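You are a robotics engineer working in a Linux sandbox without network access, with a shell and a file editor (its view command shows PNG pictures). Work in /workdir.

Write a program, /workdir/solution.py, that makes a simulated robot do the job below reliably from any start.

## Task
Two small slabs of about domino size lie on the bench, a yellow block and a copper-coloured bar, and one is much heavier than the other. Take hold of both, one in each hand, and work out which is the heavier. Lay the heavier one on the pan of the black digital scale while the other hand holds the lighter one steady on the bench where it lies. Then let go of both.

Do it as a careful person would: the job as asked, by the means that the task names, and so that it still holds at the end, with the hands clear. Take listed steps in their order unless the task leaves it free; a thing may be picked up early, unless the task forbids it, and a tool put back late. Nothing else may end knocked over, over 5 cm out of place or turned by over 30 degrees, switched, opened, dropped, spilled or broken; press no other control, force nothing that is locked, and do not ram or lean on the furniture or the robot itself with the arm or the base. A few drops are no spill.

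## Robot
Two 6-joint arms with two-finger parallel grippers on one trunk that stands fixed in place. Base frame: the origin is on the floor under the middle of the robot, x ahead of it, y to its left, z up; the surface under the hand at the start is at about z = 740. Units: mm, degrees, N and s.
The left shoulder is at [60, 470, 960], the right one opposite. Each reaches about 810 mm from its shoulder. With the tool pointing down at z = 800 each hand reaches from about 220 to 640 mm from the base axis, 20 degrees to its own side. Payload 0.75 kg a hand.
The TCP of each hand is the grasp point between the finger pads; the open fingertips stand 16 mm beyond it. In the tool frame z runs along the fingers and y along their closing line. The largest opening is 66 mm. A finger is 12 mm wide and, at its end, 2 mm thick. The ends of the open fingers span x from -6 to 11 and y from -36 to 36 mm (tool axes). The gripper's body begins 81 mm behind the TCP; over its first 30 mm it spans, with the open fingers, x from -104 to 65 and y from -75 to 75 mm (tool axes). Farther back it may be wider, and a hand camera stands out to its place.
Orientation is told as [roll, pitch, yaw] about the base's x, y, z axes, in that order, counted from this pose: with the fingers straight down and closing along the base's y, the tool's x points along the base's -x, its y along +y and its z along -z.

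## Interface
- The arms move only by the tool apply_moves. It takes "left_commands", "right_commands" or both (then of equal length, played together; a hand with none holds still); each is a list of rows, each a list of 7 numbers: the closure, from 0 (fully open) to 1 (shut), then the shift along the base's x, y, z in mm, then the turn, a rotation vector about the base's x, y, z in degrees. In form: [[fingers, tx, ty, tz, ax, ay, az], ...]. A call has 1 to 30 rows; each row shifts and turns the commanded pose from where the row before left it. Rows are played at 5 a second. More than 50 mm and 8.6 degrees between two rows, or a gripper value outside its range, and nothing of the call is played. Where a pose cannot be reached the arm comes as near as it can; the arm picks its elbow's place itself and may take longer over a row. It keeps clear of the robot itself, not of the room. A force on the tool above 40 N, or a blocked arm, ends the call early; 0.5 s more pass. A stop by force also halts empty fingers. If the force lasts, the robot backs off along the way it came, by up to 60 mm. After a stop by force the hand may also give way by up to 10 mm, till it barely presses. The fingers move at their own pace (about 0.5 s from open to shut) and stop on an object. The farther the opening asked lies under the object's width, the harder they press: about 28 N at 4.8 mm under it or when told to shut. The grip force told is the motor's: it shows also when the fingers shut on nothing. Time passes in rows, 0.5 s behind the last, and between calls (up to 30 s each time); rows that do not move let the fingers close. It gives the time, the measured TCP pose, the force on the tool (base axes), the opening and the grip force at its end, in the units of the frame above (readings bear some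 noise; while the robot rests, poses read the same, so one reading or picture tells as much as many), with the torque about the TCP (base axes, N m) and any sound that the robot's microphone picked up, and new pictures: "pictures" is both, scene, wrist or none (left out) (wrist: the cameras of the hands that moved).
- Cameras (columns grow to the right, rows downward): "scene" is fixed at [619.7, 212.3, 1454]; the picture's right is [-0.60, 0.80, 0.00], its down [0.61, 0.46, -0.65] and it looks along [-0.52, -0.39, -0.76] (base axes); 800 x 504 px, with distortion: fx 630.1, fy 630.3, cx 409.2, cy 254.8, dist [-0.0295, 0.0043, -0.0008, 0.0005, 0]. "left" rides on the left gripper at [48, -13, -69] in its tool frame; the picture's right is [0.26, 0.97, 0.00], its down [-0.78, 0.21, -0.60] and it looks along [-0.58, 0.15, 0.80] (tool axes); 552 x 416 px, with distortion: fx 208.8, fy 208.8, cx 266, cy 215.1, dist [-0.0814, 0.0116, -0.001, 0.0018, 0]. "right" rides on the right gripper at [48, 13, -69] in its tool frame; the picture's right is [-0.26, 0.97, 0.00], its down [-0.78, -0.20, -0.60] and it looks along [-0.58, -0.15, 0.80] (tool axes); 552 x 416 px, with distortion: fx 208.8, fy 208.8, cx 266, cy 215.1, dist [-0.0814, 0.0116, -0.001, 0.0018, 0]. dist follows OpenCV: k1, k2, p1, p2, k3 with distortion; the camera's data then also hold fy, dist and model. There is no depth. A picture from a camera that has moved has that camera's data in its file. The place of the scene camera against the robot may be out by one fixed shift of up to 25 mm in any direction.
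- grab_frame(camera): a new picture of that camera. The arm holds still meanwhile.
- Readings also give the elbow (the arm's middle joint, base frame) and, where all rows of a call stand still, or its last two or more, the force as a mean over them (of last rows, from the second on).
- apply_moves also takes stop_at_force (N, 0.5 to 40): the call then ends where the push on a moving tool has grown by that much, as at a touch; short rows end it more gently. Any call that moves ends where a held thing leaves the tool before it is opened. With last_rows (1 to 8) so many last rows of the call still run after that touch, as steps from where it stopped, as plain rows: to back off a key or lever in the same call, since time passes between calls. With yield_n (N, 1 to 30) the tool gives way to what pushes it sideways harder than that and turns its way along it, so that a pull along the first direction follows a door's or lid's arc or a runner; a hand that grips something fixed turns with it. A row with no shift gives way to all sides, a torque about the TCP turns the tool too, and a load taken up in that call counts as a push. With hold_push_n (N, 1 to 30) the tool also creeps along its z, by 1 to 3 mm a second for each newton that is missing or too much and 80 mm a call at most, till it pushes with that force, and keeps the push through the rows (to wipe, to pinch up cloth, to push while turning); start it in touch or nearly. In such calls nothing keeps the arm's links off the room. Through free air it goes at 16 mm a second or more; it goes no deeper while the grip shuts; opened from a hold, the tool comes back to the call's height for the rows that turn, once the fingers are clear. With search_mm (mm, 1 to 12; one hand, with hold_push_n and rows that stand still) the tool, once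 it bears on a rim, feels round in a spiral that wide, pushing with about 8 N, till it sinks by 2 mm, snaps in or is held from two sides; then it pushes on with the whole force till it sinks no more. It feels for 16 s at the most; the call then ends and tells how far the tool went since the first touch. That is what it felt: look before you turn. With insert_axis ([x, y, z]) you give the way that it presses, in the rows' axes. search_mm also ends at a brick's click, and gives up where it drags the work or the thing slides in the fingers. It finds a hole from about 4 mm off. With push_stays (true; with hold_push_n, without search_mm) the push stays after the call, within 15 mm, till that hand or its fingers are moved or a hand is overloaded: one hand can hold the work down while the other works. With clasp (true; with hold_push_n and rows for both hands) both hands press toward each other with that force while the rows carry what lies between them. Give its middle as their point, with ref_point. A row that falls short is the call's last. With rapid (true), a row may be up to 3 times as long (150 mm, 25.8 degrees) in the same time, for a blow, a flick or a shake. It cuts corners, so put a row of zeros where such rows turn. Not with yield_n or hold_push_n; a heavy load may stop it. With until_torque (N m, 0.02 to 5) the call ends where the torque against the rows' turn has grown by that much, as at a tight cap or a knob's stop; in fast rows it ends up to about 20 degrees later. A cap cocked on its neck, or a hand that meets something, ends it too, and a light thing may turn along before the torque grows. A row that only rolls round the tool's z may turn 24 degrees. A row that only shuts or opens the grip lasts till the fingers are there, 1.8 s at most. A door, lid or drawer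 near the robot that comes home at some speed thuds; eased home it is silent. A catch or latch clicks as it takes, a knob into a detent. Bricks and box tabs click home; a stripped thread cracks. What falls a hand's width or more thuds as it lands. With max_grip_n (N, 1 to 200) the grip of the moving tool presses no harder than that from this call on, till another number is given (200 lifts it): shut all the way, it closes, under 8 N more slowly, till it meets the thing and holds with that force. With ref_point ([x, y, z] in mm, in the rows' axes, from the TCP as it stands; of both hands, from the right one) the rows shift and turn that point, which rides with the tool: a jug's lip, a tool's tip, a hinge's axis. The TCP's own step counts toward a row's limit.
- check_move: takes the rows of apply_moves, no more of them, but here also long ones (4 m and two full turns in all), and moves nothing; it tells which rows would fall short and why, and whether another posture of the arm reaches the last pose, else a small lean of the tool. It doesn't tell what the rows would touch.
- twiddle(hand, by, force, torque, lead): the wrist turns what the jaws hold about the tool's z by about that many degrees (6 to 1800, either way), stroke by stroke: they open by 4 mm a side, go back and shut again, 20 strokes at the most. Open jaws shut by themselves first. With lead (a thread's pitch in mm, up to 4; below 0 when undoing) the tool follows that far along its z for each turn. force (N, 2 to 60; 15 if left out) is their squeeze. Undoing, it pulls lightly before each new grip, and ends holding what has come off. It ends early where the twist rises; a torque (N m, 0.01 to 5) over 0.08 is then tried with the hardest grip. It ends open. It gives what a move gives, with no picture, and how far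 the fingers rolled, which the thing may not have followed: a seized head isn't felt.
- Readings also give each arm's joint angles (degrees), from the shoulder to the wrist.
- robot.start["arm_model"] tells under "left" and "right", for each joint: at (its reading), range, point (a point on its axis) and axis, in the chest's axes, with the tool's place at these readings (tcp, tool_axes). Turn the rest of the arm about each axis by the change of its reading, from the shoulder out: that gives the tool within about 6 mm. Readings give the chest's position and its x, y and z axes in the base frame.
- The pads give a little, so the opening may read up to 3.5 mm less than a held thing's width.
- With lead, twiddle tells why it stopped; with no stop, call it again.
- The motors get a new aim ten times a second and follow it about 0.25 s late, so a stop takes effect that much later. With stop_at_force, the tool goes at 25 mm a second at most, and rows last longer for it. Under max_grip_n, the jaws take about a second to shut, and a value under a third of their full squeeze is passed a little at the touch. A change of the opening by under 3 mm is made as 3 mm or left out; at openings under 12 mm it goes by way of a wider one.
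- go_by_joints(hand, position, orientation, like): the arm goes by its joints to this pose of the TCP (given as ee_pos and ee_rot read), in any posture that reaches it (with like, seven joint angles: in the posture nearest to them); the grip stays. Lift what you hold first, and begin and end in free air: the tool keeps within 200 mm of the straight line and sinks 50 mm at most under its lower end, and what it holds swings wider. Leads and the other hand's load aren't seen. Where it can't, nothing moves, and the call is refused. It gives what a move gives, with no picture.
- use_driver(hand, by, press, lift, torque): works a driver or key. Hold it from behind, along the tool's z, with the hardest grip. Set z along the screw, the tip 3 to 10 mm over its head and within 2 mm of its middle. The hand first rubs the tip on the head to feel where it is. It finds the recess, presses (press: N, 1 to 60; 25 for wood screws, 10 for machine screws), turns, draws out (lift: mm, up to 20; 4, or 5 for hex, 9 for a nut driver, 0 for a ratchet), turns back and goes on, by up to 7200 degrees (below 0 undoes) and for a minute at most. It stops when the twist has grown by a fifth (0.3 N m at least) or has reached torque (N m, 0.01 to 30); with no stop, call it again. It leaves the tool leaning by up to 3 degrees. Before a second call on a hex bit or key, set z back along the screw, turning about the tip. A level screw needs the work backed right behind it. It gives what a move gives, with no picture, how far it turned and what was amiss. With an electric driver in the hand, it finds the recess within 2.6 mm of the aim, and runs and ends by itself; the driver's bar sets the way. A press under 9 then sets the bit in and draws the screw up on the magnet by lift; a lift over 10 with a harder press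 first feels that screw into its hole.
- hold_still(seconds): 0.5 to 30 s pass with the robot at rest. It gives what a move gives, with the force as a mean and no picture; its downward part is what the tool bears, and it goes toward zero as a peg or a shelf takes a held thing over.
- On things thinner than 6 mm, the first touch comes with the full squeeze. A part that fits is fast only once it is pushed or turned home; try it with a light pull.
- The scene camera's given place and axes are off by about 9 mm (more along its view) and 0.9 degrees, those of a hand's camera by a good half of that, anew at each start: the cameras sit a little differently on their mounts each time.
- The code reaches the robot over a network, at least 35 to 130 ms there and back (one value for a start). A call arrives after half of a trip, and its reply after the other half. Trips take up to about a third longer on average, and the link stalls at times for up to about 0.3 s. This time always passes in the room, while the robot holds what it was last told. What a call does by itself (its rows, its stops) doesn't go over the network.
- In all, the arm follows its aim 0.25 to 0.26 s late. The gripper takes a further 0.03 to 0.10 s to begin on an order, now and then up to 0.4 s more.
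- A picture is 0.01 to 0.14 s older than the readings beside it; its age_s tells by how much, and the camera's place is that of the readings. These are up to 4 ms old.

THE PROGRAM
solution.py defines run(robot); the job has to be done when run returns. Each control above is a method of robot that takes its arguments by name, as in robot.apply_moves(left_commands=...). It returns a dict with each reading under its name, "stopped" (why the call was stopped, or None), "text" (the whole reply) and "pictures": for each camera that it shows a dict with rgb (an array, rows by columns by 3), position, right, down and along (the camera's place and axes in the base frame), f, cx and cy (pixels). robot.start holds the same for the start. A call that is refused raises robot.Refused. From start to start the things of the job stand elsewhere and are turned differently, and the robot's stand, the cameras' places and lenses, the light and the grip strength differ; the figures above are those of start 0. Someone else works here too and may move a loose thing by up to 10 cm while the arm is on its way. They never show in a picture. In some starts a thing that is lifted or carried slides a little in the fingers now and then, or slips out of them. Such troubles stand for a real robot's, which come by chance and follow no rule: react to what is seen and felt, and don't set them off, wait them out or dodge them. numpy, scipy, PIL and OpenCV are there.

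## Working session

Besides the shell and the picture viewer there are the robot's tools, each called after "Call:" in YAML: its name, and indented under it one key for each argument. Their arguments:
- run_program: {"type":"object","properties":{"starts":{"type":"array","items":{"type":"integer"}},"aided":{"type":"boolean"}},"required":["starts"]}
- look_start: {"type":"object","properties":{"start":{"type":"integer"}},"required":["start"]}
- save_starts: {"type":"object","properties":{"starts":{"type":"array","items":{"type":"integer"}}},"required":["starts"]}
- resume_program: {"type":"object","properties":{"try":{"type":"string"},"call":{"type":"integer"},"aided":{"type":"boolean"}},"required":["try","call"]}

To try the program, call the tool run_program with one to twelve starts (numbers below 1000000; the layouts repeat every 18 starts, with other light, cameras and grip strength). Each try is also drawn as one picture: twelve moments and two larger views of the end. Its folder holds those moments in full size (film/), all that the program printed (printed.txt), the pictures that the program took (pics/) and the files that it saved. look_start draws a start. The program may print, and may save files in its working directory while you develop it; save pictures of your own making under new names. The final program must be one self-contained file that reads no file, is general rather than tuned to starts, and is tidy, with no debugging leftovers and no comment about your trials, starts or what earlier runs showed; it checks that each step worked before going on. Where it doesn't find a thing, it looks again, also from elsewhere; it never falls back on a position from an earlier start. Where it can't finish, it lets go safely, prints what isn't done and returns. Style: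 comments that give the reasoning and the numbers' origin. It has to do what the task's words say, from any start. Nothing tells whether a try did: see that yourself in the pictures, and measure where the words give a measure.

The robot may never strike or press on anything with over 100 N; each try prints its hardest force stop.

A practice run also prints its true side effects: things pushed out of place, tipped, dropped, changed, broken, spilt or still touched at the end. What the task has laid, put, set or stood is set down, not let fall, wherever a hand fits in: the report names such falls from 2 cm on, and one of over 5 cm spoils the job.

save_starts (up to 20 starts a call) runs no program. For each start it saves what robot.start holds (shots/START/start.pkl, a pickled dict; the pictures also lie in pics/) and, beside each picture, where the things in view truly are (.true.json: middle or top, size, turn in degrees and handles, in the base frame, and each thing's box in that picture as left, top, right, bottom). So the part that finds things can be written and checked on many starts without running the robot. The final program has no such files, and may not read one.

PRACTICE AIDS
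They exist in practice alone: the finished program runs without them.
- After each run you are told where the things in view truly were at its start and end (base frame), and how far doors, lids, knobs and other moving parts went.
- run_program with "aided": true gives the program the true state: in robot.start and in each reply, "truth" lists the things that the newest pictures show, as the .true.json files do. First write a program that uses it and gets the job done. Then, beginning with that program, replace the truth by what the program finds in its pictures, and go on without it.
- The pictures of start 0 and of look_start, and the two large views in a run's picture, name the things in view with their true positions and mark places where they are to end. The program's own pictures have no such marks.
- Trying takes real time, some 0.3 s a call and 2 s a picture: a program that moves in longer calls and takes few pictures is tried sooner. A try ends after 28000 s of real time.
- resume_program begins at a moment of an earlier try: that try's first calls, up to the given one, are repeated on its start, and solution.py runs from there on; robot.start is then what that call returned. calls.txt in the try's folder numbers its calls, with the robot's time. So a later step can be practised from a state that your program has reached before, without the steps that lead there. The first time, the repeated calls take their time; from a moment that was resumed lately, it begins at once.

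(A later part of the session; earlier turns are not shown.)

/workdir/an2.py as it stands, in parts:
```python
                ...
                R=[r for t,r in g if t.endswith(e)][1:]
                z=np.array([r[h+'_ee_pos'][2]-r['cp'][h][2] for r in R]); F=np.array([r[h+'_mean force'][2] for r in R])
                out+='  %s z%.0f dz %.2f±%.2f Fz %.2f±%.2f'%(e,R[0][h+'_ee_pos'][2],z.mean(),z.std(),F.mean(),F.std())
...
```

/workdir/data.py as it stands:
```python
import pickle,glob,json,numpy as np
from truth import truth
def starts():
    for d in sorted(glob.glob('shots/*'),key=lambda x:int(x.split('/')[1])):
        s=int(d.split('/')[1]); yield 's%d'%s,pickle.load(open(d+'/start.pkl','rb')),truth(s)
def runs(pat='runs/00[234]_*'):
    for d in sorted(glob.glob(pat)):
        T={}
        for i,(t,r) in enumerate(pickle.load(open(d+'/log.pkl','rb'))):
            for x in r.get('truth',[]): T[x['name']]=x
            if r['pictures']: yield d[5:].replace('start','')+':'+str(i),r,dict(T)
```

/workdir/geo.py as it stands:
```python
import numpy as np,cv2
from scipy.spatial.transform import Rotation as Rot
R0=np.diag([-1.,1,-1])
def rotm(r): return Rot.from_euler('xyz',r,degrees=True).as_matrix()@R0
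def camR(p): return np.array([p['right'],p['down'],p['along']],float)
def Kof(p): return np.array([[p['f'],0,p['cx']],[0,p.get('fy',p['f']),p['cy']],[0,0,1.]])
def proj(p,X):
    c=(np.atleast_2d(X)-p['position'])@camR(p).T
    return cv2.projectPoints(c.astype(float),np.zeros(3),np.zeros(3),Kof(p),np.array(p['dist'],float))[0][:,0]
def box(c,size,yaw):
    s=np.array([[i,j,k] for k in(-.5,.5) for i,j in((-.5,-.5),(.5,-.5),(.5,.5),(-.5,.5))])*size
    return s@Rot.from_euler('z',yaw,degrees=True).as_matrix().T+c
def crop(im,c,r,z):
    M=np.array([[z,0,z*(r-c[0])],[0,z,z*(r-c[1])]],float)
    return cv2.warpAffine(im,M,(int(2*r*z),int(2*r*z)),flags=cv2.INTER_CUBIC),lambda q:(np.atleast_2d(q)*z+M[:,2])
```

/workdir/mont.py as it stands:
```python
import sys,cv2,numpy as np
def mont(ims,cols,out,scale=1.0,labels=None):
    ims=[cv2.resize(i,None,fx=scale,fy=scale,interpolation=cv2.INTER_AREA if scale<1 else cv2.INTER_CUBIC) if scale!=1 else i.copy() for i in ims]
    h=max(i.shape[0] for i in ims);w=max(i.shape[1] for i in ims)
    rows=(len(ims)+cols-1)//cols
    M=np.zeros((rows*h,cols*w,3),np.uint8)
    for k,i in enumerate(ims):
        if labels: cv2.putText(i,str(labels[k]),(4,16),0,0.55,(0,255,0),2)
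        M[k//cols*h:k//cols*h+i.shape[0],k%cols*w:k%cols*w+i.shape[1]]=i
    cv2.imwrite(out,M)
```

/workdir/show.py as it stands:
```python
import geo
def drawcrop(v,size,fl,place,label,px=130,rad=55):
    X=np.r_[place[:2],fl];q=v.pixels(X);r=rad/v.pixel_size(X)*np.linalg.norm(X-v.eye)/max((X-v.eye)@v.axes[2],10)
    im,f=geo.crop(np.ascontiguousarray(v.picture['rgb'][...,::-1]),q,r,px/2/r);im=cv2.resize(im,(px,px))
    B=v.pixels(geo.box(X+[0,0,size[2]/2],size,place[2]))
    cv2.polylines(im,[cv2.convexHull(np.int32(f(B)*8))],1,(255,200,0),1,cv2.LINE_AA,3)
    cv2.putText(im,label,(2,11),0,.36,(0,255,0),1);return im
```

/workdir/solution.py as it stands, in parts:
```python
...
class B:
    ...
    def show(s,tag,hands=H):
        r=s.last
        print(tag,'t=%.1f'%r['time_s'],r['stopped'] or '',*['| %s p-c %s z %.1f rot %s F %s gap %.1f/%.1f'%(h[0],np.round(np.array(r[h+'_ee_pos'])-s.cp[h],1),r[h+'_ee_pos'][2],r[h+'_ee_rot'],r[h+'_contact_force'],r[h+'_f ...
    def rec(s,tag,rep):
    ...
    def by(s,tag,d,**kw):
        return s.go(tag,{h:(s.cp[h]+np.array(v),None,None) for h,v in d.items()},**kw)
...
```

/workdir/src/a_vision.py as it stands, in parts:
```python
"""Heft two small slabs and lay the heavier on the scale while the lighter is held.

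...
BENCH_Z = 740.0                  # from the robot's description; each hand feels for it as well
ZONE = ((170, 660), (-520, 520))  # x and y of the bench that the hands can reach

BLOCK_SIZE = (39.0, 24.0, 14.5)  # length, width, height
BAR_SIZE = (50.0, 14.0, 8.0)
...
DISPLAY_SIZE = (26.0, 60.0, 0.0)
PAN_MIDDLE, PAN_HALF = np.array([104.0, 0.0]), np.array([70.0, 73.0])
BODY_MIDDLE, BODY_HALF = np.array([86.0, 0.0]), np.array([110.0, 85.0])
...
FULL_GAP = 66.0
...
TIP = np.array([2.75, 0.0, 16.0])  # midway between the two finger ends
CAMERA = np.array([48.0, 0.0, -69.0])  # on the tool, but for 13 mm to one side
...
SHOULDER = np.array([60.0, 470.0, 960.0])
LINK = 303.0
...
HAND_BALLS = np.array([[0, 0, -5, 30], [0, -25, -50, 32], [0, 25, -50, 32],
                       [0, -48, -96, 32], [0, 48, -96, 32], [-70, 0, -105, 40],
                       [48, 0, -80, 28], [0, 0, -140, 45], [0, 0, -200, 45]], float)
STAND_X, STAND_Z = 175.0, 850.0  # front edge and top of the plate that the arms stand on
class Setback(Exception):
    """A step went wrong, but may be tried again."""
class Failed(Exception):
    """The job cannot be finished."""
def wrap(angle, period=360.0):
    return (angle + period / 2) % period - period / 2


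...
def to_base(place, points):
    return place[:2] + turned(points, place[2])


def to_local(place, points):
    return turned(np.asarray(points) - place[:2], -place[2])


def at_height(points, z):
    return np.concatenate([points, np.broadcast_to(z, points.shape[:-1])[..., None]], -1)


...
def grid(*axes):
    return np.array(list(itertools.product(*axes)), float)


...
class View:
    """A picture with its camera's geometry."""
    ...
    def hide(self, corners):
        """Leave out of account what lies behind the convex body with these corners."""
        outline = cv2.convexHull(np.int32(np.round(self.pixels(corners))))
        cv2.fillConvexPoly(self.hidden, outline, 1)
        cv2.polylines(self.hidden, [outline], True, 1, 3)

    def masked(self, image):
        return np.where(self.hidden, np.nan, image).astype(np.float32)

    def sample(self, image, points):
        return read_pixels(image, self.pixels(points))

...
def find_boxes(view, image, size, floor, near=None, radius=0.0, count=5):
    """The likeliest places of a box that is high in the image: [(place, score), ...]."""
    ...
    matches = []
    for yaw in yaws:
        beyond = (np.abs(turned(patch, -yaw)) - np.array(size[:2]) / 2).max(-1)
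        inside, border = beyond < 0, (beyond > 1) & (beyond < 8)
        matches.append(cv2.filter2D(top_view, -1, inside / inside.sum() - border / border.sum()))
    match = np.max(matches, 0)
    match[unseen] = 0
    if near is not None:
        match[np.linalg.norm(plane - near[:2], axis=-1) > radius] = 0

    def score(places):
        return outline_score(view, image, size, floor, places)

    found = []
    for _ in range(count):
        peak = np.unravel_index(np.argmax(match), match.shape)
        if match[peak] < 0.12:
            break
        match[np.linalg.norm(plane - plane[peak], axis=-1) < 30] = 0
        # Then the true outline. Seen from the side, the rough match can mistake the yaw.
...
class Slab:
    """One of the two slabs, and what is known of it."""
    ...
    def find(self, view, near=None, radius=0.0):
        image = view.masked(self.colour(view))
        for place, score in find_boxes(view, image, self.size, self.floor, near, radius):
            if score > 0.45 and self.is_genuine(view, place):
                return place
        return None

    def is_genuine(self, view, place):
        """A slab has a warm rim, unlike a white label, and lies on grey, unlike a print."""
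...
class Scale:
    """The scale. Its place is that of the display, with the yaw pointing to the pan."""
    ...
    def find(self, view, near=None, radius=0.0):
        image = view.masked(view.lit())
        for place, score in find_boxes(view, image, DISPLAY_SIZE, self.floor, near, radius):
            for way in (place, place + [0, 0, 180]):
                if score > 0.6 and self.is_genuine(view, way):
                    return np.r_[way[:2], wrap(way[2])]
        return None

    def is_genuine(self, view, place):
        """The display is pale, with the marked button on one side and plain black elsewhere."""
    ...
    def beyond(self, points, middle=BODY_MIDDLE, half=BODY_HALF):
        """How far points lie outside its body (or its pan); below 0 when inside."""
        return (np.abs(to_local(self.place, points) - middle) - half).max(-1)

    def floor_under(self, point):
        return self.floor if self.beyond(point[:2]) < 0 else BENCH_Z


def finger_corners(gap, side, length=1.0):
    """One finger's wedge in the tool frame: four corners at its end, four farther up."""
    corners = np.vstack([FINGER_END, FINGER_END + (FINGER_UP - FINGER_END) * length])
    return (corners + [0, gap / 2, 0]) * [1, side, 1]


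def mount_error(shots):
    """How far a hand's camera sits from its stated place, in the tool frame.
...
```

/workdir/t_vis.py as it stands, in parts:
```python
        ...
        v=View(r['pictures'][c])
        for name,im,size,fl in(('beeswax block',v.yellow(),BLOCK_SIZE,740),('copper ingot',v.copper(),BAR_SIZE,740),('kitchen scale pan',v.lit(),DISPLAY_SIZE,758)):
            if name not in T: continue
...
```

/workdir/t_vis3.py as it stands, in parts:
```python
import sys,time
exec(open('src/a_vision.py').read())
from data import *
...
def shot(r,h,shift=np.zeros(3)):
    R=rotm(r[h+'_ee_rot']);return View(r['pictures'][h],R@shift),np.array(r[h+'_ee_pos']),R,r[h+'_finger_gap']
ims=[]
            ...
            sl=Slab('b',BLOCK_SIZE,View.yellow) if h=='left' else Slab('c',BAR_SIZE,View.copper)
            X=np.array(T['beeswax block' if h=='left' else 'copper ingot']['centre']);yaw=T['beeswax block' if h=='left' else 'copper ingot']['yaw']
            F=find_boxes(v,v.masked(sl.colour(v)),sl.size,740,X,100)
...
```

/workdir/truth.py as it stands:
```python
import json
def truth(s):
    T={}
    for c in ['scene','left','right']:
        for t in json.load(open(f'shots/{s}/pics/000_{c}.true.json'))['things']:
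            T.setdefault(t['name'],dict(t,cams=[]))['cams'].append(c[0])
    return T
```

View /workdir/view/a.png

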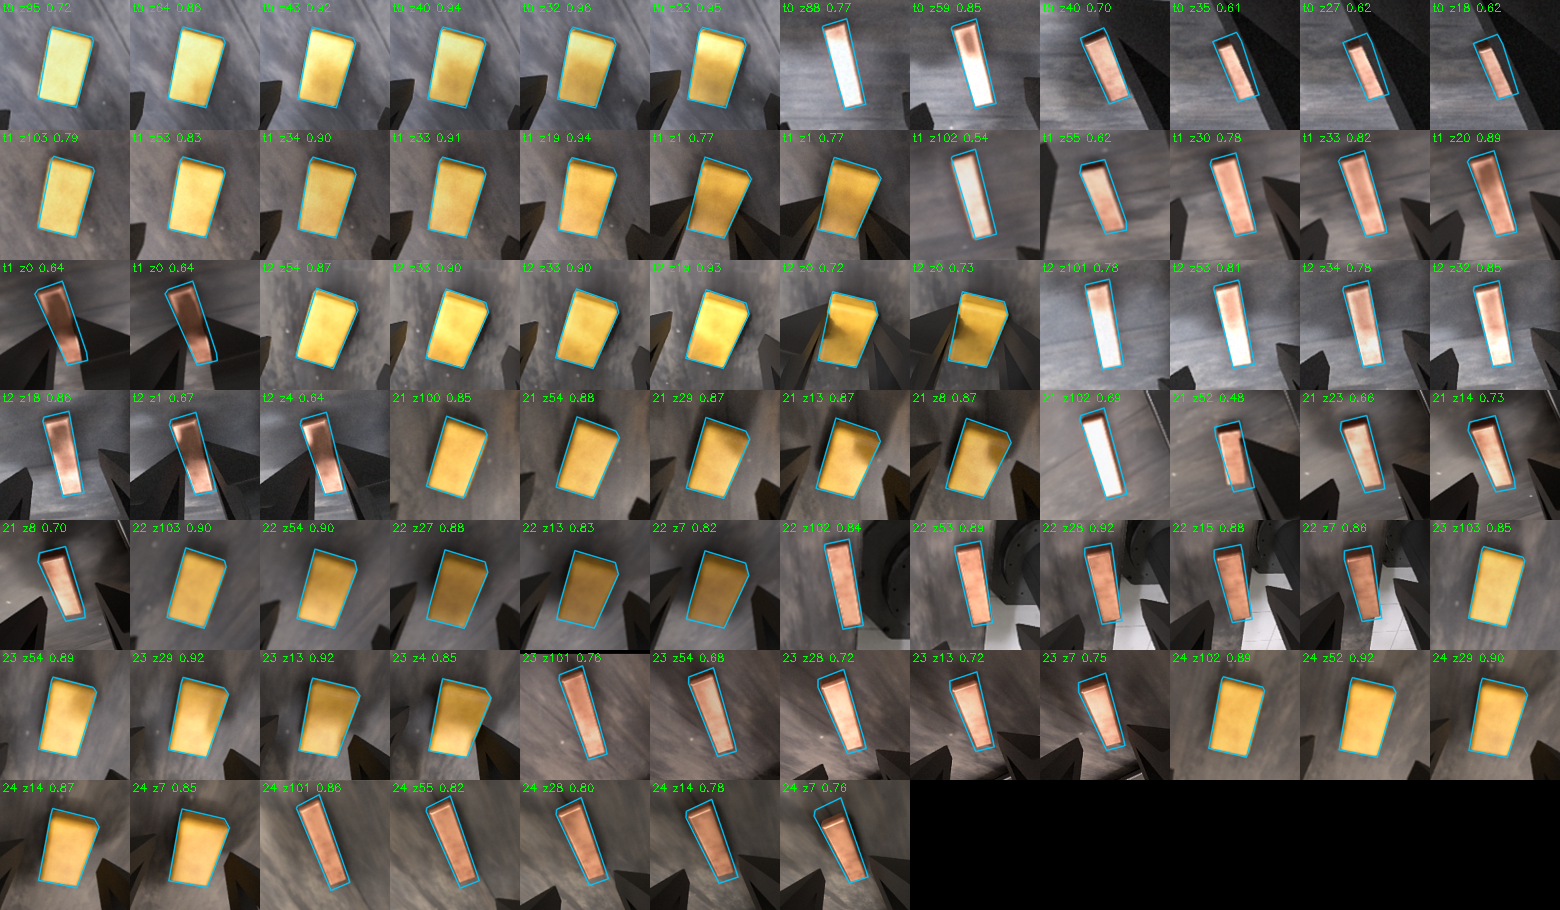

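```bash
cd /workdir && cat > t_vis4.py <<'E'
import sys,time
exec(open('src/a_vision.py').read().replace('score > 0.45','score > 0.35'))
from data import *
from mont import *
from geo import rotm
from collections import Counter
exec(open('show.py').read())
np.set_printoptions(precision=1,suppress=True,linewidth=200)
def shot(r,h,shift=np.zeros(3)):
    R=rotm(r[h+'_ee_rot']);return View(r['pictures'][h],R@shift),np.array(r[h+'_ee_pos']),R,r[h+'_finger_gap']
C=Counter();ims=[];miss=[]
for n,r,T in starts():
    for c in('scene','left','right'):
        if c=='scene': v=View(r['pictures'][c])
        else:
            m=mount_error([shot(r,c)]);v,tcp,R,gap=shot(r,c,m)
            for s in(-1,1): v.hide(tcp+finger_corners(gap,s,1.6)@R.T)
        for name,th in(('beeswax block',Slab('b',BLOCK_SIZE,View.yellow)),('copper ingot',Slab('c',BAR_SIZE,View.copper)),('kitchen scale pan',Scale())):
            if name not in T: continue
            X=np.array(T[name].get('centre') or T[name]['top'],float);size=getattr(th,'size',DISPLAY_SIZE);yaw=T[name]['yaw']
            if 'pan' in name: X[0]-=104;yaw=0
            p=th.find(v)
            vis=not np.isnan(v.sample(v.masked(v.green),X+grid([-20,20],[-20,20],[0]))).any()
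            k='none' if p is None else 'ok' if np.linalg.norm(p[:2]-X[:2])<68 and ('pan' not in name or abs(p[2])<20) else 'FALSE'
            C[name[:6],c=='scene',vis,k]+=1
            if k=='FALSE': ims.append(drawcrop(v,size,th.floor,p,'%s %s %s'%(n,c[0],name[:4])));print(n,c,name,p)
            if k=='none' and vis: miss.append(drawcrop(v,size,th.floor,np.r_[X[:2],yaw],'%s %s %s'%(n,c[0],name[:4]),rad=90))
for k in sorted(C): print(k,C[k])
mont(ims+miss,12,'view/a.png')
E
time python t_vis4.py
```

```text
s6 right beeswax block [294.6 172.7  97. ]
s109 right beeswax block [703.7 -43.8  15. ]
s120 right copper ingot [701.6  46.8  92. ]
s126 right copper ingot [ 698.8 -307.    85.7]
s127 right beeswax block [705.9 -42.8  16. ]
s127 right copper ingot [ 656.5 -355.    79.4]
s140 right copper ingot [600.5 -49.2  88.8]
s147 left copper ingot [634.2 -21.1  80.7]
('beeswa', False, False, 'FALSE') 3
('beeswa', False, False, 'none') 53
('beeswa', False, False, 'ok') 18
('beeswa', False, True, 'none') 1
('beeswa', False, True, 'ok') 81
('beeswa', True, True, 'ok') 78
('copper', False, False, 'FALSE') 5
('copper', False, False, 'none') 55
('copper', False, False, 'ok') 20
('copper', False, True, 'none') 3
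('copper', False, True, 'ok') 73
('copper', True, True, 'ok') 78
('kitche', False, False, 'none') 41
('kitche', False, False, 'ok') 25
('kitche', False, True, 'none') 10
('kitche', False, True, 'ok') 80
('kitche', True, True, 'none') 8
('kitche', True, True, 'ok') 70
real	3m0.038s
user	2m49.207s
sys	0m10.598s
```

View /workdir/view/a.png

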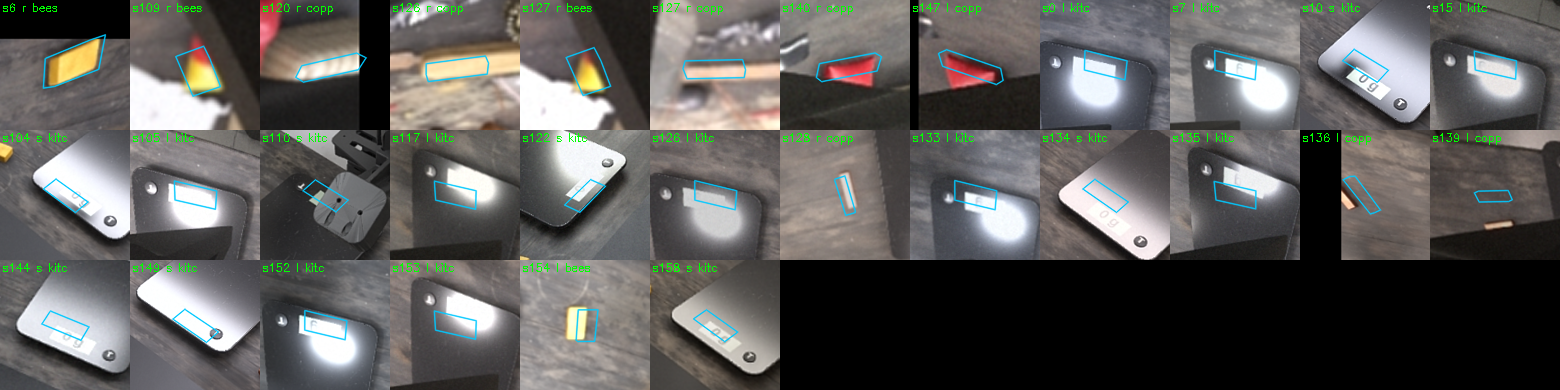

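```bash
cd /workdir && python - <<'E'
s=open('src/a_vision.py').read()
s=s.replace('''        image = view.masked(self.colour(view))
        for place, score in find_boxes(view, image, self.size, self.floor, near, radius):
            if score > 0.45 and self.is_genuine(view, place):''','''        # Glare or a finger can spoil half the outline; that is let pass only at a known place.
        least = 0.35 if near is not None and radius <= CLOSE_BY else 0.55
        image = view.masked(self.colour(view))
        for place, score in find_boxes(view, image, self.size, self.floor, near, radius):
            if score > least and self.is_genuine(view, place):''')
s=s.replace('''ZONE = ((170, 660), (-520, 520))  # x and y of the bench that the hands can reach
''','''ZONE = ((190, 620), (-500, 500))  # x and y of the bench that the hands can reach
CLOSE_BY = 45.0                  # a thing is seen within this of its last place, or has moved
''')
s=s.replace('''        match[np.linalg.norm(plane - near[:2], axis=-1) > radius] = 0
''','''        match[np.linalg.norm(plane - near[:2], axis=-1) > radius] = 0
    for axis, (low, high) in enumerate(ZONE):
        match[(plane[..., axis] < low) | (plane[..., axis] > high)] = 0
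''')
open('src/a_vision.py','w').write(s)
E
cat > src/b_hand.py <<'E'


# -------------------------------------------------------------------- moving
#
# A "pose" is [x, y, z, yaw, pitch] of the fingertips. At pitch 0 the fingers point down;
# above 0 they point partly along the yaw, so both tips stay at one height.


def orientation(poses):
    """The tool's axes, as columns, for poses [..., 5]."""
    angles = (poses[..., 3:] * [1, -1]).reshape(-1, 2)
    turn = Rotation.from_euler("ZY", angles, degrees=True).as_matrix()
    return (turn * [-1, 1, -1]).reshape(poses.shape[:-1] + (3, 3))


def excess(value, fine, limit):
    """0 while the value is on the easy side of `fine`, rising to 1 at the limit and on."""
    return np.maximum((value - fine) / (limit - fine), 0) ** 2


def between(start, goals, count=6):
    """Poses along the straight ways from start to the goals: [..., count, 5]."""
    shares = np.linspace(0, 1, count + 1)[1:, None]
    return start[..., None, :] + (goals - start)[..., None, :] * shares


class Hand:
    """One arm. Its joints are soft and stick, so the tool rests up to a centimetre from its
    command; every move is therefore asked for as the way still to go from the read pose."""

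    def __init__(self, robot, readings, side):
        self.robot, self.readings, self.side = robot, readings, side
        self.sign = 1 if side == "left" else -1
        self.shoulder = SHOULDER * [1, self.sign, 1]
        self.closure = 1 - min(self.gap / FULL_GAP, 1)
        self.mount_error = np.zeros(3)
        self.drag = []      # the force read while sinking freely, which is all friction
        self.stroke = None  # (command, slack in it) that lifts the hand for hefting
        self.low = None     # the height at which it took hold

    # Readings

    def read(self, name):
        return np.asarray(self.readings[f"{self.side}_{name}"], float)

    @property
    def rotation(self):
        return Rotation.from_euler("xyz", self.read("ee_rot"), degrees=True).as_matrix() * [-1, 1, -1]

    @property
    def pose(self):
        rotation = self.rotation
        ahead = -rotation[:, 0]
        yaw = np.degrees(np.arctan2(ahead[1], ahead[0]))
        return self.pose_at(self.read("ee_pos") + rotation @ TIP, yaw, np.degrees(np.arcsin(ahead[2])))

    @property
    def height(self):
        return self.pose[2]

    @property
    def gap(self):
        return float(self.read("finger_gap"))

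    @property
    def push(self):
        """The upward force read on the tool, friction included."""
        return self.read("contact_force")[2]

    def holds(self):
        return self.closure == 1 and self.gap > 4  # the bar's thinnest side reads 4.5 at least

    def shot(self, picture):
        rotation = self.rotation
        return View(picture, rotation @ self.mount_error), self.read("ee_pos"), rotation, self.gap

    def photograph(self):
        self.readings.update(self.robot.grab_frame(camera=self.side))
        return self.shot(self.readings["pictures"][self.side])

    def look(self):
        view, tcp, rotation, gap = self.photograph()
        for side in (-1, 1):
            view.hide(tcp + finger_corners(gap, side, 1.6) @ rotation.T)
        return view

    # Geometry

    def bearing(self, points):
        away = points[..., :2] - self.shoulder[:2]
        return np.degrees(np.arctan2(away[..., 1], away[..., 0]))

    def pose_at(self, tip, yaw, pitch):
        """The yaw is counted from the arm's bearing, so no move turns the wrist past its stop."""
        tip = np.asarray(tip, float)
        bearing = self.bearing(tip)
        return np.r_[tip, bearing + wrap(yaw - bearing), pitch]

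    def limb(self, poses):
        """The balls of the hand [..., ball, 3], the wrist and the elbow, at these poses."""
        balls = poses[..., None, :3] + (HAND_BALLS[:, :3] - TIP) @ np.swapaxes(orientation(poses), -1, -2)
        wrist = balls[..., -1, :]
        span = wrist - self.shoulder
        length = np.linalg.norm(span, axis=-1, keepdims=True)
        up = [0, 0, 1] - span * span[..., 2:] / length ** 2
        up /= np.linalg.norm(up, axis=-1, keepdims=True)
        elbow = self.shoulder + span / 2 + up * np.sqrt(np.maximum(LINK ** 2 - length ** 2 / 4, 0))
        return balls, wrist, elbow

    def awkwardness(self, poses, others):
        """0 for an easy pose, over 100 for one past a limit. `others`: the other hand's balls."""
        balls, wrist, elbow = self.limb(poses)
        radii = HAND_BALLS[:, 3]
        forearm = (wrist - elbow) / np.linalg.norm(wrist - elbow, axis=-1, keepdims=True)
        bend = np.degrees(np.arccos(np.clip((forearm * orientation(poses)[..., 2]).sum(-1), -1, 1)))
        room = np.linalg.norm(balls[..., None, :] - others, axis=-1) - radii - radii[:, None]
        stand = np.maximum(balls[..., 0] - STAND_X, balls[..., 2] - STAND_Z) - radii
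        strains = np.array([
            excess(np.linalg.norm(wrist - self.shoulder, axis=-1), 530, 590),  # straight at 606
            excess(bend, 30, 8) + excess(bend, 105, 122),  # a straight wrist spins; stop at 126
            excess(np.abs(poses[..., 3] - self.bearing(wrist)), 110, 165),     # stop at 175
            excess(room.min((-1, -2)), 50, 5),
            excess(stand.min(-1), 25, 0)])
        return strains.sum(0) + 100 * (strains.max(0) > 1)

    # Moves

    def play(self, rows, rest=0):
        """Play rows of [shift, turn] and then so many at rest."""
        rows = [[self.closure, *map(float, row)] for row in [*rows, *[np.zeros(6)] * rest]]
        held = self.holds()
        self.readings.update(self.robot.apply_moves(**{f"{self.side}_commands": rows}))
        if held and self.closure == 1 and not self.holds():
            raise Setback(f"the {self.side} hand lost what it held")
        if self.readings["stopped"]:
            raise Setback(f"the {self.side} arm was stopped: {self.readings['stopped']}")

    def shift_up(self, by, rest=0):
        self.play([[0, 0, by, 0, 0, 0]], rest)

    def set_gap(self, gap):
        self.closure = float(np.clip(1 - gap / FULL_GAP, 0, 1))
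        self.play([], rest=3)

    def go(self, goal, within=6.0, pace=30.0):
        """Go straight to a pose, at `pace` mm a row. Friction only ever leaves a move short,
        so asking for the remainder again and again closes in without overshooting."""
        self.drag = []
        for _ in range(10):
            start = self.pose
            distance, angle = np.linalg.norm((goal - start)[:3]), np.linalg.norm((goal - start)[3:])
            if distance < within and angle < 3:
                return
            way = between(start, goal, int(np.ceil(max(distance / pace, angle / 7))))[:30]
            rotations = np.concatenate([[self.rotation], orientation(way) if angle > 2 else [self.rotation] * len(way)])
            tcps = np.vstack([start[:3], way[:, :3]]) - rotations @ TIP
            turns = Rotation.from_matrix(rotations[1:] @ np.swapaxes(rotations[:-1], 1, 2)).as_rotvec(degrees=True)
            turns[0] *= min(1, 8.4 / max(np.linalg.norm(turns[0]), 1))  # it also takes out any roll
            self.play(np.hstack([np.diff(tcps, axis=0), turns]))
        if np.linalg.norm((goal - self.pose)[:3]) > within + 6:
            raise Setback(f"the {self.side} hand does not get to {np.round(goal)}")

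    def rise_to(self, height):
        """Straight up, without a turn. Returns the command that it took."""
        self.drag, total = [], 0.0
        for _ in range(12):
            step = min(height - self.height, 150)
            if step < 1.5:
                break
            rows = int(np.ceil(step / 25))
            self.play([[0, 0, max(step, 3) / rows, 0, 0, 0]] * rows)
            total += max(step, 3)
        return total

    def sink_to(self, height):
        """Straight down in small steps. Returns (whether it was stopped short, the command).

        Friction reads as a push of several newtons, so a touch is told by the tool standing
        still for two steps while the push grows beyond what it was in free air.
        """
        heights, total = [self.height], 0.0
        while self.height > height + 0.4 and total < heights[0] - height + 50:
            # With the push below 0 the joints' slack is still being taken up.
            step = 3.0 if self.push < 0 else float(np.clip(self.height - height, 0.8, 1.6))
            self.shift_up(-step)
            total += step
            heights.append(self.height)
            grown = self.push - (np.median(self.drag[-5:]) if self.drag else 12.0)
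            still = len(heights) > 2 and heights[-3] - heights[-1] < 0.8
            if grown > 9 or (still and grown > 4):
                return True, total
            if heights[-2] - heights[-1] > 0.6 * step:
                self.drag.append(self.push)
        return False, total

    def ease_off(self, push):
        """Take back the command until the hand reads no more than this push, or lifts."""
        start = self.height
        for _ in range(15):
            if self.push < push or self.height > start + 0.5:
                return
            self.shift_up(2.0)
E
cat > src/c_job.py <<'E'


# ------------------------------------------------------------------- the job

TRIES = 6
PARK = np.array([300.0, 330.0, BENCH_Z + 250])  # on the hand's own side, clear of the work
SPARE_GAP = 20.0     # the hand strays up to 8 mm sideways when it turns from down to up
TIP_CLEARANCE = 1.5  # fingertips that bear on the bench jam when they open or shut
HEFT_HEIGHT = 7.0
CARRY_CLEARANCE = 15.0  # over the pan: the arm may sag 10 mm, and a slab that slips falls little
# (turn from the arm's bearing, pitch) of successive looks; a new slant moves the lamp's glare.
SLANTS = ((0, 15), (-50, 28), (50, 28), (0, 0), (0, 32))


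class Job:
    def __init__(self, robot):
        self.robot = robot
        self.readings = dict(robot.start)
        self.hands = [Hand(robot, self.readings, side) for side in ("left", "right")]
        self.block = Slab("yellow block", BLOCK_SIZE, View.yellow)
        self.bar = Slab("copper bar", BAR_SIZE, View.copper)
        self.scale = Scale()
        self.scale_in_scene = None
        # Metal is the likelier to be heavy, so its hand gets ready for the pan; hefting decides.
        self.heavier, self.lighter = self.bar, self.block
        self.to_do = ["find the things", "take hold of both slabs", "tell which is heavier",
                      "lay the heavier on the scale", "let go of the lighter"]

    def carry_out(self):
        for stage in (self.find_things, self.take_both, self.compare, self.lay_heavier, self.release_lighter):
            stage()
            self.to_do.pop(0)

    def persist(self, step, slab):
        """Do a step with the slab in hand; after a setback, take the slab afresh and try again."""
        for _ in range(TRIES):
            try:
                if not slab.hand.holds():
                    self.take(slab)
                return step(slab)
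            except Setback as setback:
                print(f"{slab.name}: {setback}")
                self.let_go(slab.hand)
        raise Failed(f"no success with the {slab.name} in {TRIES} tries")

    # Choosing poses

    def other(self, hand):
        return self.hands[hand is self.hands[0]]

    def cost_of_way(self, hand, start, goals, other_pose=None):
        """How awkward it is to go from start to each goal and to be there."""
        other = self.other(hand)
        others = other.limb(other.pose if other_pose is None else other_pose)[0]
        awkward = hand.awkwardness(between(start, goals), others)
        cost = awkward[..., -1] + 0.3 * awkward.max(-1) + np.abs(goals - start)[..., 3] / 900
        # The cameras give no depth, so tall things are kept clear of by staying over the part
        # of the bench that the job itself takes up: no farther ahead than the scale's far edge.
        far_edge = ZONE[0][1] - 120 if self.scale.place is None else self.pan_spots([0, 0])[0] + 90
        ahead = (hand.limb(goals)[0][..., 0] + HAND_BALLS[:, 3]).max(-1)
        return cost + np.minimum(excess(ahead, far_edge - 30, far_edge + 40), 20)

    def lookout(self, hand, target, height, slant):
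        """A pose this high over the target that has it in the clear part of the picture."""
        bearing = hand.bearing(target)
        angles = grid(bearing + np.arange(-100, 101, 25), range(0, 41, 4))
        poses = np.hstack([np.zeros((len(angles), 3)), angles])
        rotations = orientation(poses)
        sight = rotations @ [-0.1, 0, 1]  # midway between the picture's top and the fingertips
        to_tip = rotations @ (TIP - CAMERA)
        poses[:, :3] = target - sight * (to_tip[:, 2:] - height) / sight[:, 2:] + to_tip
        wanted = np.array(SLANTS[slant % len(SLANTS)]) + [bearing, 0]
        cost = self.cost_of_way(hand, hand.pose, poses) + (((angles - wanted) / [60, 20]) ** 2).sum(1)
        return poses[np.argmin(cost)] if cost.min() < 100 else None

    def pan_spots(self, offsets):
        return to_base(self.scale.place, PAN_MIDDLE + np.asarray(offsets))

    def plan_laying(self, hand, pitch, start=None, other_pose=None):
        """The best pose over the pan for a hand that holds at this pitch, and its cost."""
        # 28 mm off the middle, the bar's end is still 17 mm inside the pan.
        bearing = hand.bearing(self.pan_spots([0, 0]))
        options = grid((-28, 0, 28), (-28, 0, 28), bearing + np.arange(-120, 121, 15))
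        poses = np.column_stack([at_height(self.pan_spots(options[:, :2]), self.scale.floor + CARRY_CLEARANCE),
                                 options[:, 2], np.full(len(options), pitch)])
        cost = self.cost_of_way(hand, poses if start is None else start, poses, other_pose)
        cost += 0.2 * ((options[:, :2] / 28) ** 2).sum(1)
        return poses[np.argmin(cost)], cost.min()

    def plan_grip(self, slab):
        """Choose the pose to take a slab in, and the size that it then has between the fingers."""
        hand, carrier = slab.hand, self.heavier.hand
        options = []
        for quarter, pitch in itertools.product(range(4), range(0, 36, 5)):
            pose = hand.pose_at(np.r_[slab.place[:2], slab.floor], slab.place[2] + 90 * quarter, pitch)
            width = slab.size[1 - quarter % 2]
            cost = self.cost_of_way(hand, pose + [0, 0, 100, 0, 0], pose) + (pitch / 35) ** 2
            cost += 1.5 * (quarter % 2) + abs(pose[3] - hand.pose[3]) / 900  # by its ends it is less safe
            cost += 2 * sum(abs(wrap(pose[3] - yaw, 180)) < 30 for yaw in slab.spoilt_yaws)
            # The pitch cannot change once the slab is held, so it has to suit the pan as well.
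            if hand is carrier:
                cost += self.plan_laying(hand, pitch)[1]
            elif carrier.holds():
                cost += self.plan_laying(carrier, carrier.pose[4], other_pose=pose)[1]
            if slab.floor == BENCH_Z:
                # At the height of the scale's edge a finger is 10 mm thick and 20 wide.
                reach = min(width + SPARE_GAP, FULL_GAP) / 2 + 10
                fingers = to_base(pose[[0, 1, 3]], grid((-10, 10), (-reach, reach)))
                cost += min(excess(self.scale.beyond(fingers).min(), 4, -4), 6)
            options.append((cost, pose, width))
        cost, pose, width = min(options, key=lambda option: option[0])
        if cost > 100:
            raise Failed(f"the {hand.side} hand has no way to take the {slab.name} for the job")
        return pose, width

    # Finding

    def scene(self):
        self.readings.update(self.robot.grab_frame(camera="scene"))
        return View(self.readings["pictures"]["scene"])

    def park(self, hand):
        hand.rise_to(PARK[2] - 50)
        hand.go(np.r_[PARK * [1, hand.sign, 1], 0, 0], within=15)

    def guesses(self, thing, hand):
        """Where to look: its last place, where the scene camera has it, then all over the bench."""
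        last = thing.place
        if last is not None:
            yield last
        seen = thing.find(self.scene())
        for place in (seen, seen, last):
            if place is not None:
                yield place
        spots = grid((260, 360, 460), hand.sign * np.array([350, 200, 50, -100]))
        centre = next(place for place in (seen, last, [330, hand.sign * 50]) if place is not None)
        yield from [*spots[np.argsort(np.linalg.norm(spots - centre[:2], axis=1))]] * 2

    def search(self, thing, hand):
        """Find a thing with a hand's camera, from high enough to see 15 cm round the guess."""
        hand.rise_to(thing.floor + 120)
        for slant, guess in enumerate(self.guesses(thing, hand)):
            pose = self.lookout(hand, np.r_[guess[:2], thing.floor], 160, slant)
            if pose is None:
                continue
            hand.go(pose, within=15)
            place = thing.find(hand.look(), guess, 170)
            if place is not None:
                thing.place = place
                return True
        return False

    def measure_scale(self, hand):
        """Place the scale as this hand sees it. The hand is tilted by some unknown degrees,
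        which tell less the nearer the fingertips are, so the last look is from close by."""
        if not self.search(self.scale, hand):
            raise Failed("the scale was not found")
        for slant in range(len(SLANTS)):
            pose = self.lookout(hand, np.r_[self.scale.place[:2], self.scale.floor], 90, slant)
            if pose is not None:
                hand.go(pose, within=12)
                place = self.scale.find(hand.look(), self.scale.place, CLOSE_BY)
                if place is not None:
                    self.scale.place = place
                    break
        hand.rise_to(self.scale.floor + 120)

    def follow_scale(self):
        """If the scene camera sees that the scale was moved, move its known place likewise."""
        now = self.scale.find(self.scene())
        if now is None:
            return False
        then, self.scale_in_scene = self.scale_in_scene, now
        if then is None or np.linalg.norm(now[:2] - then[:2]) < 15:
            return False
        self.scale.place = self.scale.place + now - then
        return True

    def find_things(self):
        first_shots = [hand.shot(self.robot.start["pictures"][hand.side]) for hand in self.hands]
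        for hand, first_shot in zip(self.hands, first_shots):
            self.park(hand)
            hand.set_gap(FULL_GAP)
            hand.mount_error = mount_error([first_shot, hand.photograph()])

        view = self.scene()
        self.scale.place = self.scale_in_scene = self.scale.find(view)
        for slab in (self.block, self.bar):
            slab.place = slab.find(view)
            for hand in self.hands:
                if slab.place is None:
                    self.search(slab, hand)
                    self.park(hand)
            if slab.place is None:
                raise Failed(f"the {slab.name} was not found")
        for hand, slab in zip(self.hands, sorted((self.block, self.bar), key=lambda slab: -slab.place[1])):
            slab.hand = hand
        self.measure_scale(self.heavier.hand)

    # Taking hold and letting go

    def take(self, slab):
        hand = slab.hand
        if not self.search(slab, hand):
            raise Failed(f"the {slab.name} was not found")
        slab.floor = self.scale.floor_under(slab.place)
        pose, width = self.plan_grip(slab)

        def look_again():
            place = slab.find(hand.look(), slab.place, CLOSE_BY)
            if place is None:
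                raise Setback("it is no longer seen where it lay")
            slab.place = place
            pose[:2] = place[:2]
            pose[3] += wrap(place[2] - pose[3], 90)

        # Each look is nearer and so truer; it also shows if someone has moved the slab.
        for height, within in ((100, 10), (55, 6), (27, 4)):
            pose[2] = slab.floor + height
            hand.go(pose, within)
            look_again()
        hand.set_gap(width + SPARE_GAP)
        hand.go(pose, within=2.5)
        pose[2] = slab.floor + 11
        slab.spoilt_yaws.append(pose[3])
        hand.go(pose, within=3, pace=8)
        touched, _ = hand.sink_to(slab.floor - 10)
        if not touched or hand.height > slab.floor + 6:
            raise Setback(f"the fingers did not meet the surface beside it (z = {hand.height:.0f})")

        # Lifting off and coming back shows how long a command a heft needs in this posture.
        hand.low = hand.height + TIP_CLEARANCE
        hand.rise_to(hand.low + HEFT_HEIGHT + 1)
        top = hand.height
        command = hand.sink_to(hand.low)[1]
        hand.stroke = command, command - (top - hand.height)
        if self.to_do[0] != "lay the heavier on the scale":
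            slab.tare = np.mean([self.heft(hand) for _ in range(3)])

        look_again()
        along, across = to_local(hand.pose[[0, 1, 3]], slab.place[:2])
        if abs(along) > 10 or abs(across) > SPARE_GAP / 2:
            raise Setback("it does not lie between the fingers")
        hand.set_gap(0)
        if not hand.holds() or hand.gap > width + 5:
            raise Setback(f"the fingers shut to {hand.gap:.0f} mm")
        slab.spoilt_yaws.pop()

    def take_both(self):
        for slab in (self.heavier, self.lighter):
            self.persist(lambda slab: None, slab)

    def let_go(self, hand):
        """Set down whatever the hand holds, open it and draw it up."""
        try:
            if hand.holds():
                hand.sink_to(BENCH_Z - 10)
            self.release(hand)
        except Setback as setback:
            print(setback)
        hand.rise_to(hand.height + 100 if hand.height < BENCH_Z + 60 else BENCH_Z + 120)
        hand.set_gap(FULL_GAP)

    def release(self, hand):
        """Stop pressing, open just enough, and rise clear of the slab."""
        if hand.height < self.scale.floor + CARRY_CLEARANCE:
            hand.ease_off(-3)
        if hand.closure == 1:
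            hand.set_gap(hand.gap + SPARE_GAP)
        hand.rise_to(hand.height + 30)

    # Weighing

    def heft(self, hand):
        """Lift the hand a little and return the upward force that it reads there.

        Friction adds some 10 N to the reading, twenty times a slab's weight, but adds the same
        each time the same lift is made. So the same lift with the empty hand serves as tare.
        """
        command, slack = hand.stroke
        hand.shift_up(command, rest=16)
        force = hand.read("mean force")[2]
        hand.shift_up(-slack)
        hand.sink_to(hand.low)
        if hand.height > hand.low + 2.5:
            raise Setback("it has slid down in the fingers")
        return force

    def weigh(self, slab):
        slab.weights.append(slab.tare - self.heft(slab.hand))

    def compare(self):
        slabs = (self.heavier, self.lighter)
        for lifts in range(1, 7):
            for slab in slabs:
                self.persist(self.weigh, slab)
            lead = np.median(slabs[0].weights) - np.median(slabs[1].weights)
            # A lift's reading scatters by about 0.12 N; each of the two tares is a mean of three.
            doubt = 0.12 * np.sqrt(2 / lifts + 2 / 3)
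            if lifts >= 2 and lead > 2 * doubt or lifts >= 4 and lead < -3 * doubt:
                break
        else:
            print("hefting does not tell the two well apart; the metal is taken to be the heavier")
        if lead < -3 * doubt:
            self.lighter, self.heavier = slabs
            self.let_go(self.heavier.hand)  # to take it afresh, in a way that suits the pan
        for slab in slabs:
            print(f"the {slab.name} weighs about {np.median(slab.weights):.2f} N")

    # Laying

    def steady(self, slab):
        """Hold the slab lightly down on the bench."""
        if not slab.hand.sink_to(slab.floor - 10)[0]:
            raise Setback("the bench is not felt under it")
        slab.hand.ease_off(np.median(slab.hand.drag or [6]) + 4)

    def carry(self, hand, goal):
        """Go level in short legs, so that a sag is put right before it grows."""
        start = hand.pose
        legs = np.ceil(max(np.linalg.norm((goal - start)[:2]) / 45, abs(goal[3] - start[3]) / 30, 1))
        for pose in between(start, goal, int(legs)):
            hand.go(np.r_[pose[:2], goal[2], pose[3:]], within=10, pace=15)
            hand.rise_to(goal[2] - 3)

    def lay(self, slab):
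        hand = slab.hand
        height = self.scale.floor + CARRY_CLEARANCE + TIP_CLEARANCE
        self.follow_scale()
        hand.rise_to(height)
        for _ in range(3):
            start = hand.pose
            goal, cost = self.plan_laying(hand, start[4], start)
            if cost > 100:
                raise Setback("the pan cannot be reached with this grip")
            goal[2] = height
            slab.place = None
            if self.scale.beyond(start[:2]) > 0:
                # Come in over the scale's side, well away from the button on its front.
                spot, side = to_local(self.scale.place, goal[:2]), to_local(self.scale.place, start[:2])[1]
                gate = to_base(self.scale.place, [spot[0], np.clip(side, -BODY_HALF[1] - 25, BODY_HALF[1] + 25)])
                self.carry(hand, np.r_[gate, goal[2:]])
            self.carry(hand, goal)
            hand.go(goal, within=5)
            if not self.follow_scale():
                break
        if not self.lighter.hand.holds():
            raise Setback(f"the {self.lighter.name} is not held")
        touched, _ = hand.sink_to(self.scale.floor - 7)
        if not touched:
            raise Setback("the pan is not felt under it")
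        slab.place, slab.floor = hand.pose[[0, 1, 3]], self.scale.floor
        self.release(hand)
        self.check_on_pan(slab)

    def check_on_pan(self, slab):
        """Look afresh at both the slab and the scale."""
        hand = slab.hand
        hand.set_gap(FULL_GAP)
        place = slab.find(hand.look(), slab.place, CLOSE_BY)
        if place is not None:
            slab.place = place
        elif not self.search(slab, hand):
            raise Failed(f"the {slab.name} is not seen after laying it")
        self.measure_scale(hand)
        corners = to_base(slab.place, grid((-0.5, 0.5), (-0.5, 0.5)) * slab.size[:2])
        if self.scale.beyond(corners, PAN_MIDDLE, PAN_HALF).max() > 5:
            raise Setback("it does not lie wholly on the pan")

    def lay_heavier(self):
        self.persist(self.steady, self.lighter)
        self.persist(self.lay, self.heavier)
        self.park(self.heavier.hand)

    def release_lighter(self):
        slab, hand = self.lighter, self.lighter.hand
        self.release(hand)
        hand.set_gap(FULL_GAP)
        if hand.holds() or slab.find(hand.look(), slab.place, CLOSE_BY) is None and not self.search(slab, hand):
            raise Failed(f"the {slab.name} is not seen on the bench")
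        self.park(hand)

    def withdraw(self):
        """After a failure: leave nothing in the hands, and the hands clear."""
        for hand in self.hands:
            try:
                self.let_go(hand)
                self.park(hand)
            except (Setback, self.robot.Refused) as trouble:
                print(f"the {hand.side} hand could not withdraw: {trouble}")


def run(robot):
    job = Job(robot)
    try:
        job.carry_out()
        print(f"done: the {job.heavier.name} lies on the scale")
    except (Failed, Setback, robot.Refused) as trouble:
        print(f"{trouble}\nnot done: {'; '.join(job.to_do)}")
        job.withdraw()
E
cat > src/z_trace.py <<'E'


# ---- development trace (not part of the final program)
import pickle as _pk, traceback as _tb
_LOG=[]; _TXT=[]
def _f(x):
    if isinstance(x,(Hand,)): return x.side[0].upper()
    if isinstance(x,(Slab,Scale)): return x.name.split()[-1]
    if isinstance(x,View): return 'v'
    if isinstance(x,np.ndarray): return str(np.round(x,1).tolist())
    if isinstance(x,(float,np.floating)): return '%.2f'%x
    if isinstance(x,(tuple,list)): return '('+','.join(map(_f,x))+')'
    if isinstance(x,Job): return ''
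    return str(x)[:40]
class _Proxy:
    def __init__(s,r): s._r=r; s.start=r.start; s.Refused=r.Refused; s.n=0; s.t=0
    def __getattr__(s,k):
        def call(**kw):
            rep=getattr(s._r,k)(**kw); s.n+=1; s.t=rep.get('time_s',s.t)
            _LOG.append((k,kw,{a:b for a,b in rep.items() if a not in('text','pictures')},{c:{a:b for a,b in p.items() if a!='rgb'} for c,p in rep.get('pictures',{}).items()}))
            if k=='apply_moves':
                for h in('left','right'):
                    if h+'_commands' in kw:
                        c=np.array(kw[h+'_commands']); R=Rotation.from_euler('xyz',rep[h+'_ee_rot'],degrees=True).as_matrix()*[-1,1,-1]
                        _TXT.append('      #%d t%.1f %s n%d g%.2f d%s -> tip%s rot%s F%s gap%.1f %s'%(s.n,s.t,h[0],len(c),c[0,0],_f(c[:,1:].sum(0)),_f(rep[h+'_ee_pos']+R@TIP),rep[h+'_ee_rot'],rep[h+'_contact_force'],rep[h+'_finger_gap'],rep['stopped'] or ''))
            else: _TXT.append('      #%d t%.1f %s %s'%(s.n,s.t,k,kw))
            return rep
        return call
def _wrap(cls,name):
    fn=getattr(cls,name)
    def w(*a,**k):
        r=fn(*a,**k); _TXT.append('  %s(%s) = %s'%(name,','.join(map(_f,a)),_f(r))); return r
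    setattr(cls,name,w)
for _c,_ns in((Slab,['find']),(Scale,['find']),(Hand,['go','sink_to','ease_off']),(Job,['plan_grip','heft','take','lay','search','release','follow_scale'])):
    for _n in _ns: _wrap(_c,_n)
_print=print
def print(*a): _TXT.append('PRINT '+' '.join(map(str,a))); _print(*a)
_run=run
def run(robot):
    p=_Proxy(robot)
    try: _run(p)
    except Exception: print(_tb.format_exc())
    finally:
        _print('calls',p.n,'t',p.t)
        open('trace.txt','w').write('\n'.join(_TXT)); _pk.dump(_LOG,open('calls.pkl','wb'))
E
cat > build.sh <<'E'
#!/bin/sh
cd /workdir
cat src/a_vision.py src/b_hand.py src/c_job.py > solution.py
[ "$1" = final ] || cat src/z_trace.py >> solution.py
python -c "import ast;ast.parse(open('solution.py').read())"
E
chmod +x build.sh && ./build.sh && cat > t_plan.py <<'E'
import pickle,sys,time
for f in('a_vision','b_hand','c_job'): exec(open(f'src/{f}.py').read())
from truth import truth
np.set_printoptions(precision=0,suppress=True,linewidth=200)
class Rb: pass
def setp(j,h,pose,gap=66):
    R=orientation(pose);j.readings[h.side+'_ee_pos']=pose[:3]-R@TIP;j.readings[h.side+'_ee_rot']=Rotation.from_matrix(R*[-1,1,-1]).as_euler('xyz',degrees=True);j.readings[h.side+'_finger_gap']=gap;h.closure=int(gap<66)
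for s in range(18):
    r=Rb();r.start=pickle.load(open(f'shots/{s}/start.pkl','rb'));j=Job(r);T=truth(s)
    L,R=j.hands
    for h in j.hands: setp(j,h,np.r_[PARK*[1,h.sign,1],0,0])
    for sl,n,h in((j.block,'beeswax block',L),(j.bar,'copper ingot',R)): sl.place=np.r_[T[n]['centre'][:2],T[n]['yaw']];sl.hand=h
    j.scale.place=np.r_[T['kitchen scale pan']['top'][:2],0]-[104,0,0]
    lo=j.lookout(R,np.r_[j.scale.place[:2],758],90,0)
    t=time.time()
    p,w=j.plan_grip(j.bar);setp(j,R,p,13)
    q,w2=j.plan_grip(j.block);setp(j,L,q,24)
    g,c=j.plan_laying(R,p[4],p+[0,0,33,0,0])
    room=(np.linalg.norm(R.limb(g)[0][:,None]-L.limb(q)[0],axis=-1)-HAND_BALLS[:,3]-HAND_BALLS[:,3:]).min()
    st=lambda h,p:np.linalg.norm(h.limb(p)[1]-h.shoulder)
    setp(j,R,g+[0,0,100,0,0]);lo2=j.lookout(R,np.r_[j.scale.place[:2],758],90,0)
    print(s,'bar',p[3:],w,'%.0f'%st(R,p),'block',q[3:],w2,'%.0f'%st(L,q),'lay',g[:2]-j.pan_spots([0,0]),g[3],'%.0f c%.1f room %.0f'%(st(R,g),c,room),'look',lo-np.r_[j.scale.place[:2],758,0,0],lo2[3:],'%.1fs'%(time.time()-t))
E
python t_plan.py
```

```text
0 bar [16.  0.] 14.0 254 block [41.  0.] 24.0 485 lay [0. 0.] 61.28732894152504 507 c0.1 room 43 look [ 2.  3. 90. 56. 16.] [56. 16.] 0.4s
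1 bar [183.  25.] 14.0 366 block [-135.   25.] 24.0 299 lay [0. 0.] 70.42892705954657 528 c0.1 room 153 look [ 2.  3. 90. 64. 16.] [64. 16.] 0.4s
2 bar [2. 5.] 14.0 409 block [-109.    0.] 24.0 401 lay [0. 0.] 59.768658944197874 511 c0.1 room 130 look [ 2.  3. 90. 54. 16.] [54. 16.] 0.3s
3 bar [-17.  20.] 14.0 468 block [68.  0.] 24.0 336 lay [  0. -28.] 51.53597836808627 547 c0.4 room 208 look [ 2.  3. 90. 60. 16.] [60. 16.] 0.4s
4 bar [102.  15.] 14.0 309 block [-71.   0.] 24.0 414 lay [0. 0.] 59.459489812869336 549 c0.2 room 135 look [ 2.  3. 90. 52. 16.] [52. 16.] 0.4s
5 bar [61.  0.] 14.0 291 block [-92.   0.] 24.0 482 lay [0. 0.] 57.331001141393116 474 c0.1 room 69 look [ 2.  3. 90. 52. 16.] [52. 16.] 0.4s
6 bar [79. 10.] 14.0 385 block [-84.   0.] 24.0 334 lay [0. 0.] 54.9262455066517 540 c0.1 room 88 look [ 2.  3. 90. 64. 16.] [64. 16.] 0.3s
7 bar [30.  0.] 14.0 268 block [53.  0.] 24.0 575 lay [-28. -28.] -45.0 453 c0.6 room 40 look [ 2.  3. 90. 55. 16.] [55. 20.] 0.4s
8 bar [51.  5.] 14.0 323 block [-35.   0.] 24.0 381 lay [-28.   0.] 47.080046230292496 550 c0.4 room 84 look [ 2.  3. 90. 56. 16.] [56. 16.] 0.4s
9 bar [-33.  25.] 14.0 474 block [54.  0.] 24.0 474 lay [-28. -28.] 49.03492751613096 555 c0.7 room 100 look [-5. -8. 90. 56. 24.] [56. 24.] 0.4s
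10 bar [29. 10.] 14.0 360 block [16.  0.] 24.0 412 lay [0. 0.] 51.34019174590991 523 c0.1 room 57 look [ 2.  3. 90. 61. 16.] [61. 16.] 0.3s
11 bar [41. 15.] 14.0 380 block [-84.   5.] 24.0 443 lay [-28. -28.] 55.00797980144134 543 c0.5 room 98 look [ 2.  3. 90. 63. 16.] [63. 16.] 0.4s
12 bar [76.  0.] 14.0 316 block [74.  0.] 24.0 520 lay [  0. -28.] 151.98588190021337 490 c0.3 room 49 look [ 2.  3. 90. 57. 16.] [57. 16.] 0.4s
13 bar [-77.  20.] 14.0 529 block [-41.   0.] 24.0 437 lay [0. 0.] 49.67086834083731 545 c0.2 room 102 look [ 2.  3. 90. 58. 16.] [58. 16.] 0.4s
14 bar [-61.  10.] 14.0 323 block [-73.  10.] 24.0 382 lay [0. 0.] 66.40435272638415 525 c0.2 room 48 look [ 2.  3. 90. 61. 16.] [61. 16.] 0.3s
15 bar [-25.  15.] 14.0 369 block [-66.   5.] 24.0 455 lay [0. 0.] 59.931871875730955 544 c0.2 room 47 look [ 2.  3. 90. 53. 16.] [53. 16.] 0.4s
16 bar [30. 20.] 14.0 380 block [41.  0.] 24.0 407 lay [-28. -28.] 67.83440727092773 551 c0.7 room 39 look [-1. -2. 90. 61. 20.] [86. 32.] 0.4s
17 bar [103.   5.] 14.0 356 block [-0.  0.] 24.0 399 lay [0. 0.] 64.87389642220477 535 c0.1 room 108 look [ 2.  3. 90. 59. 16.] [59. 16.] 0.4s
```

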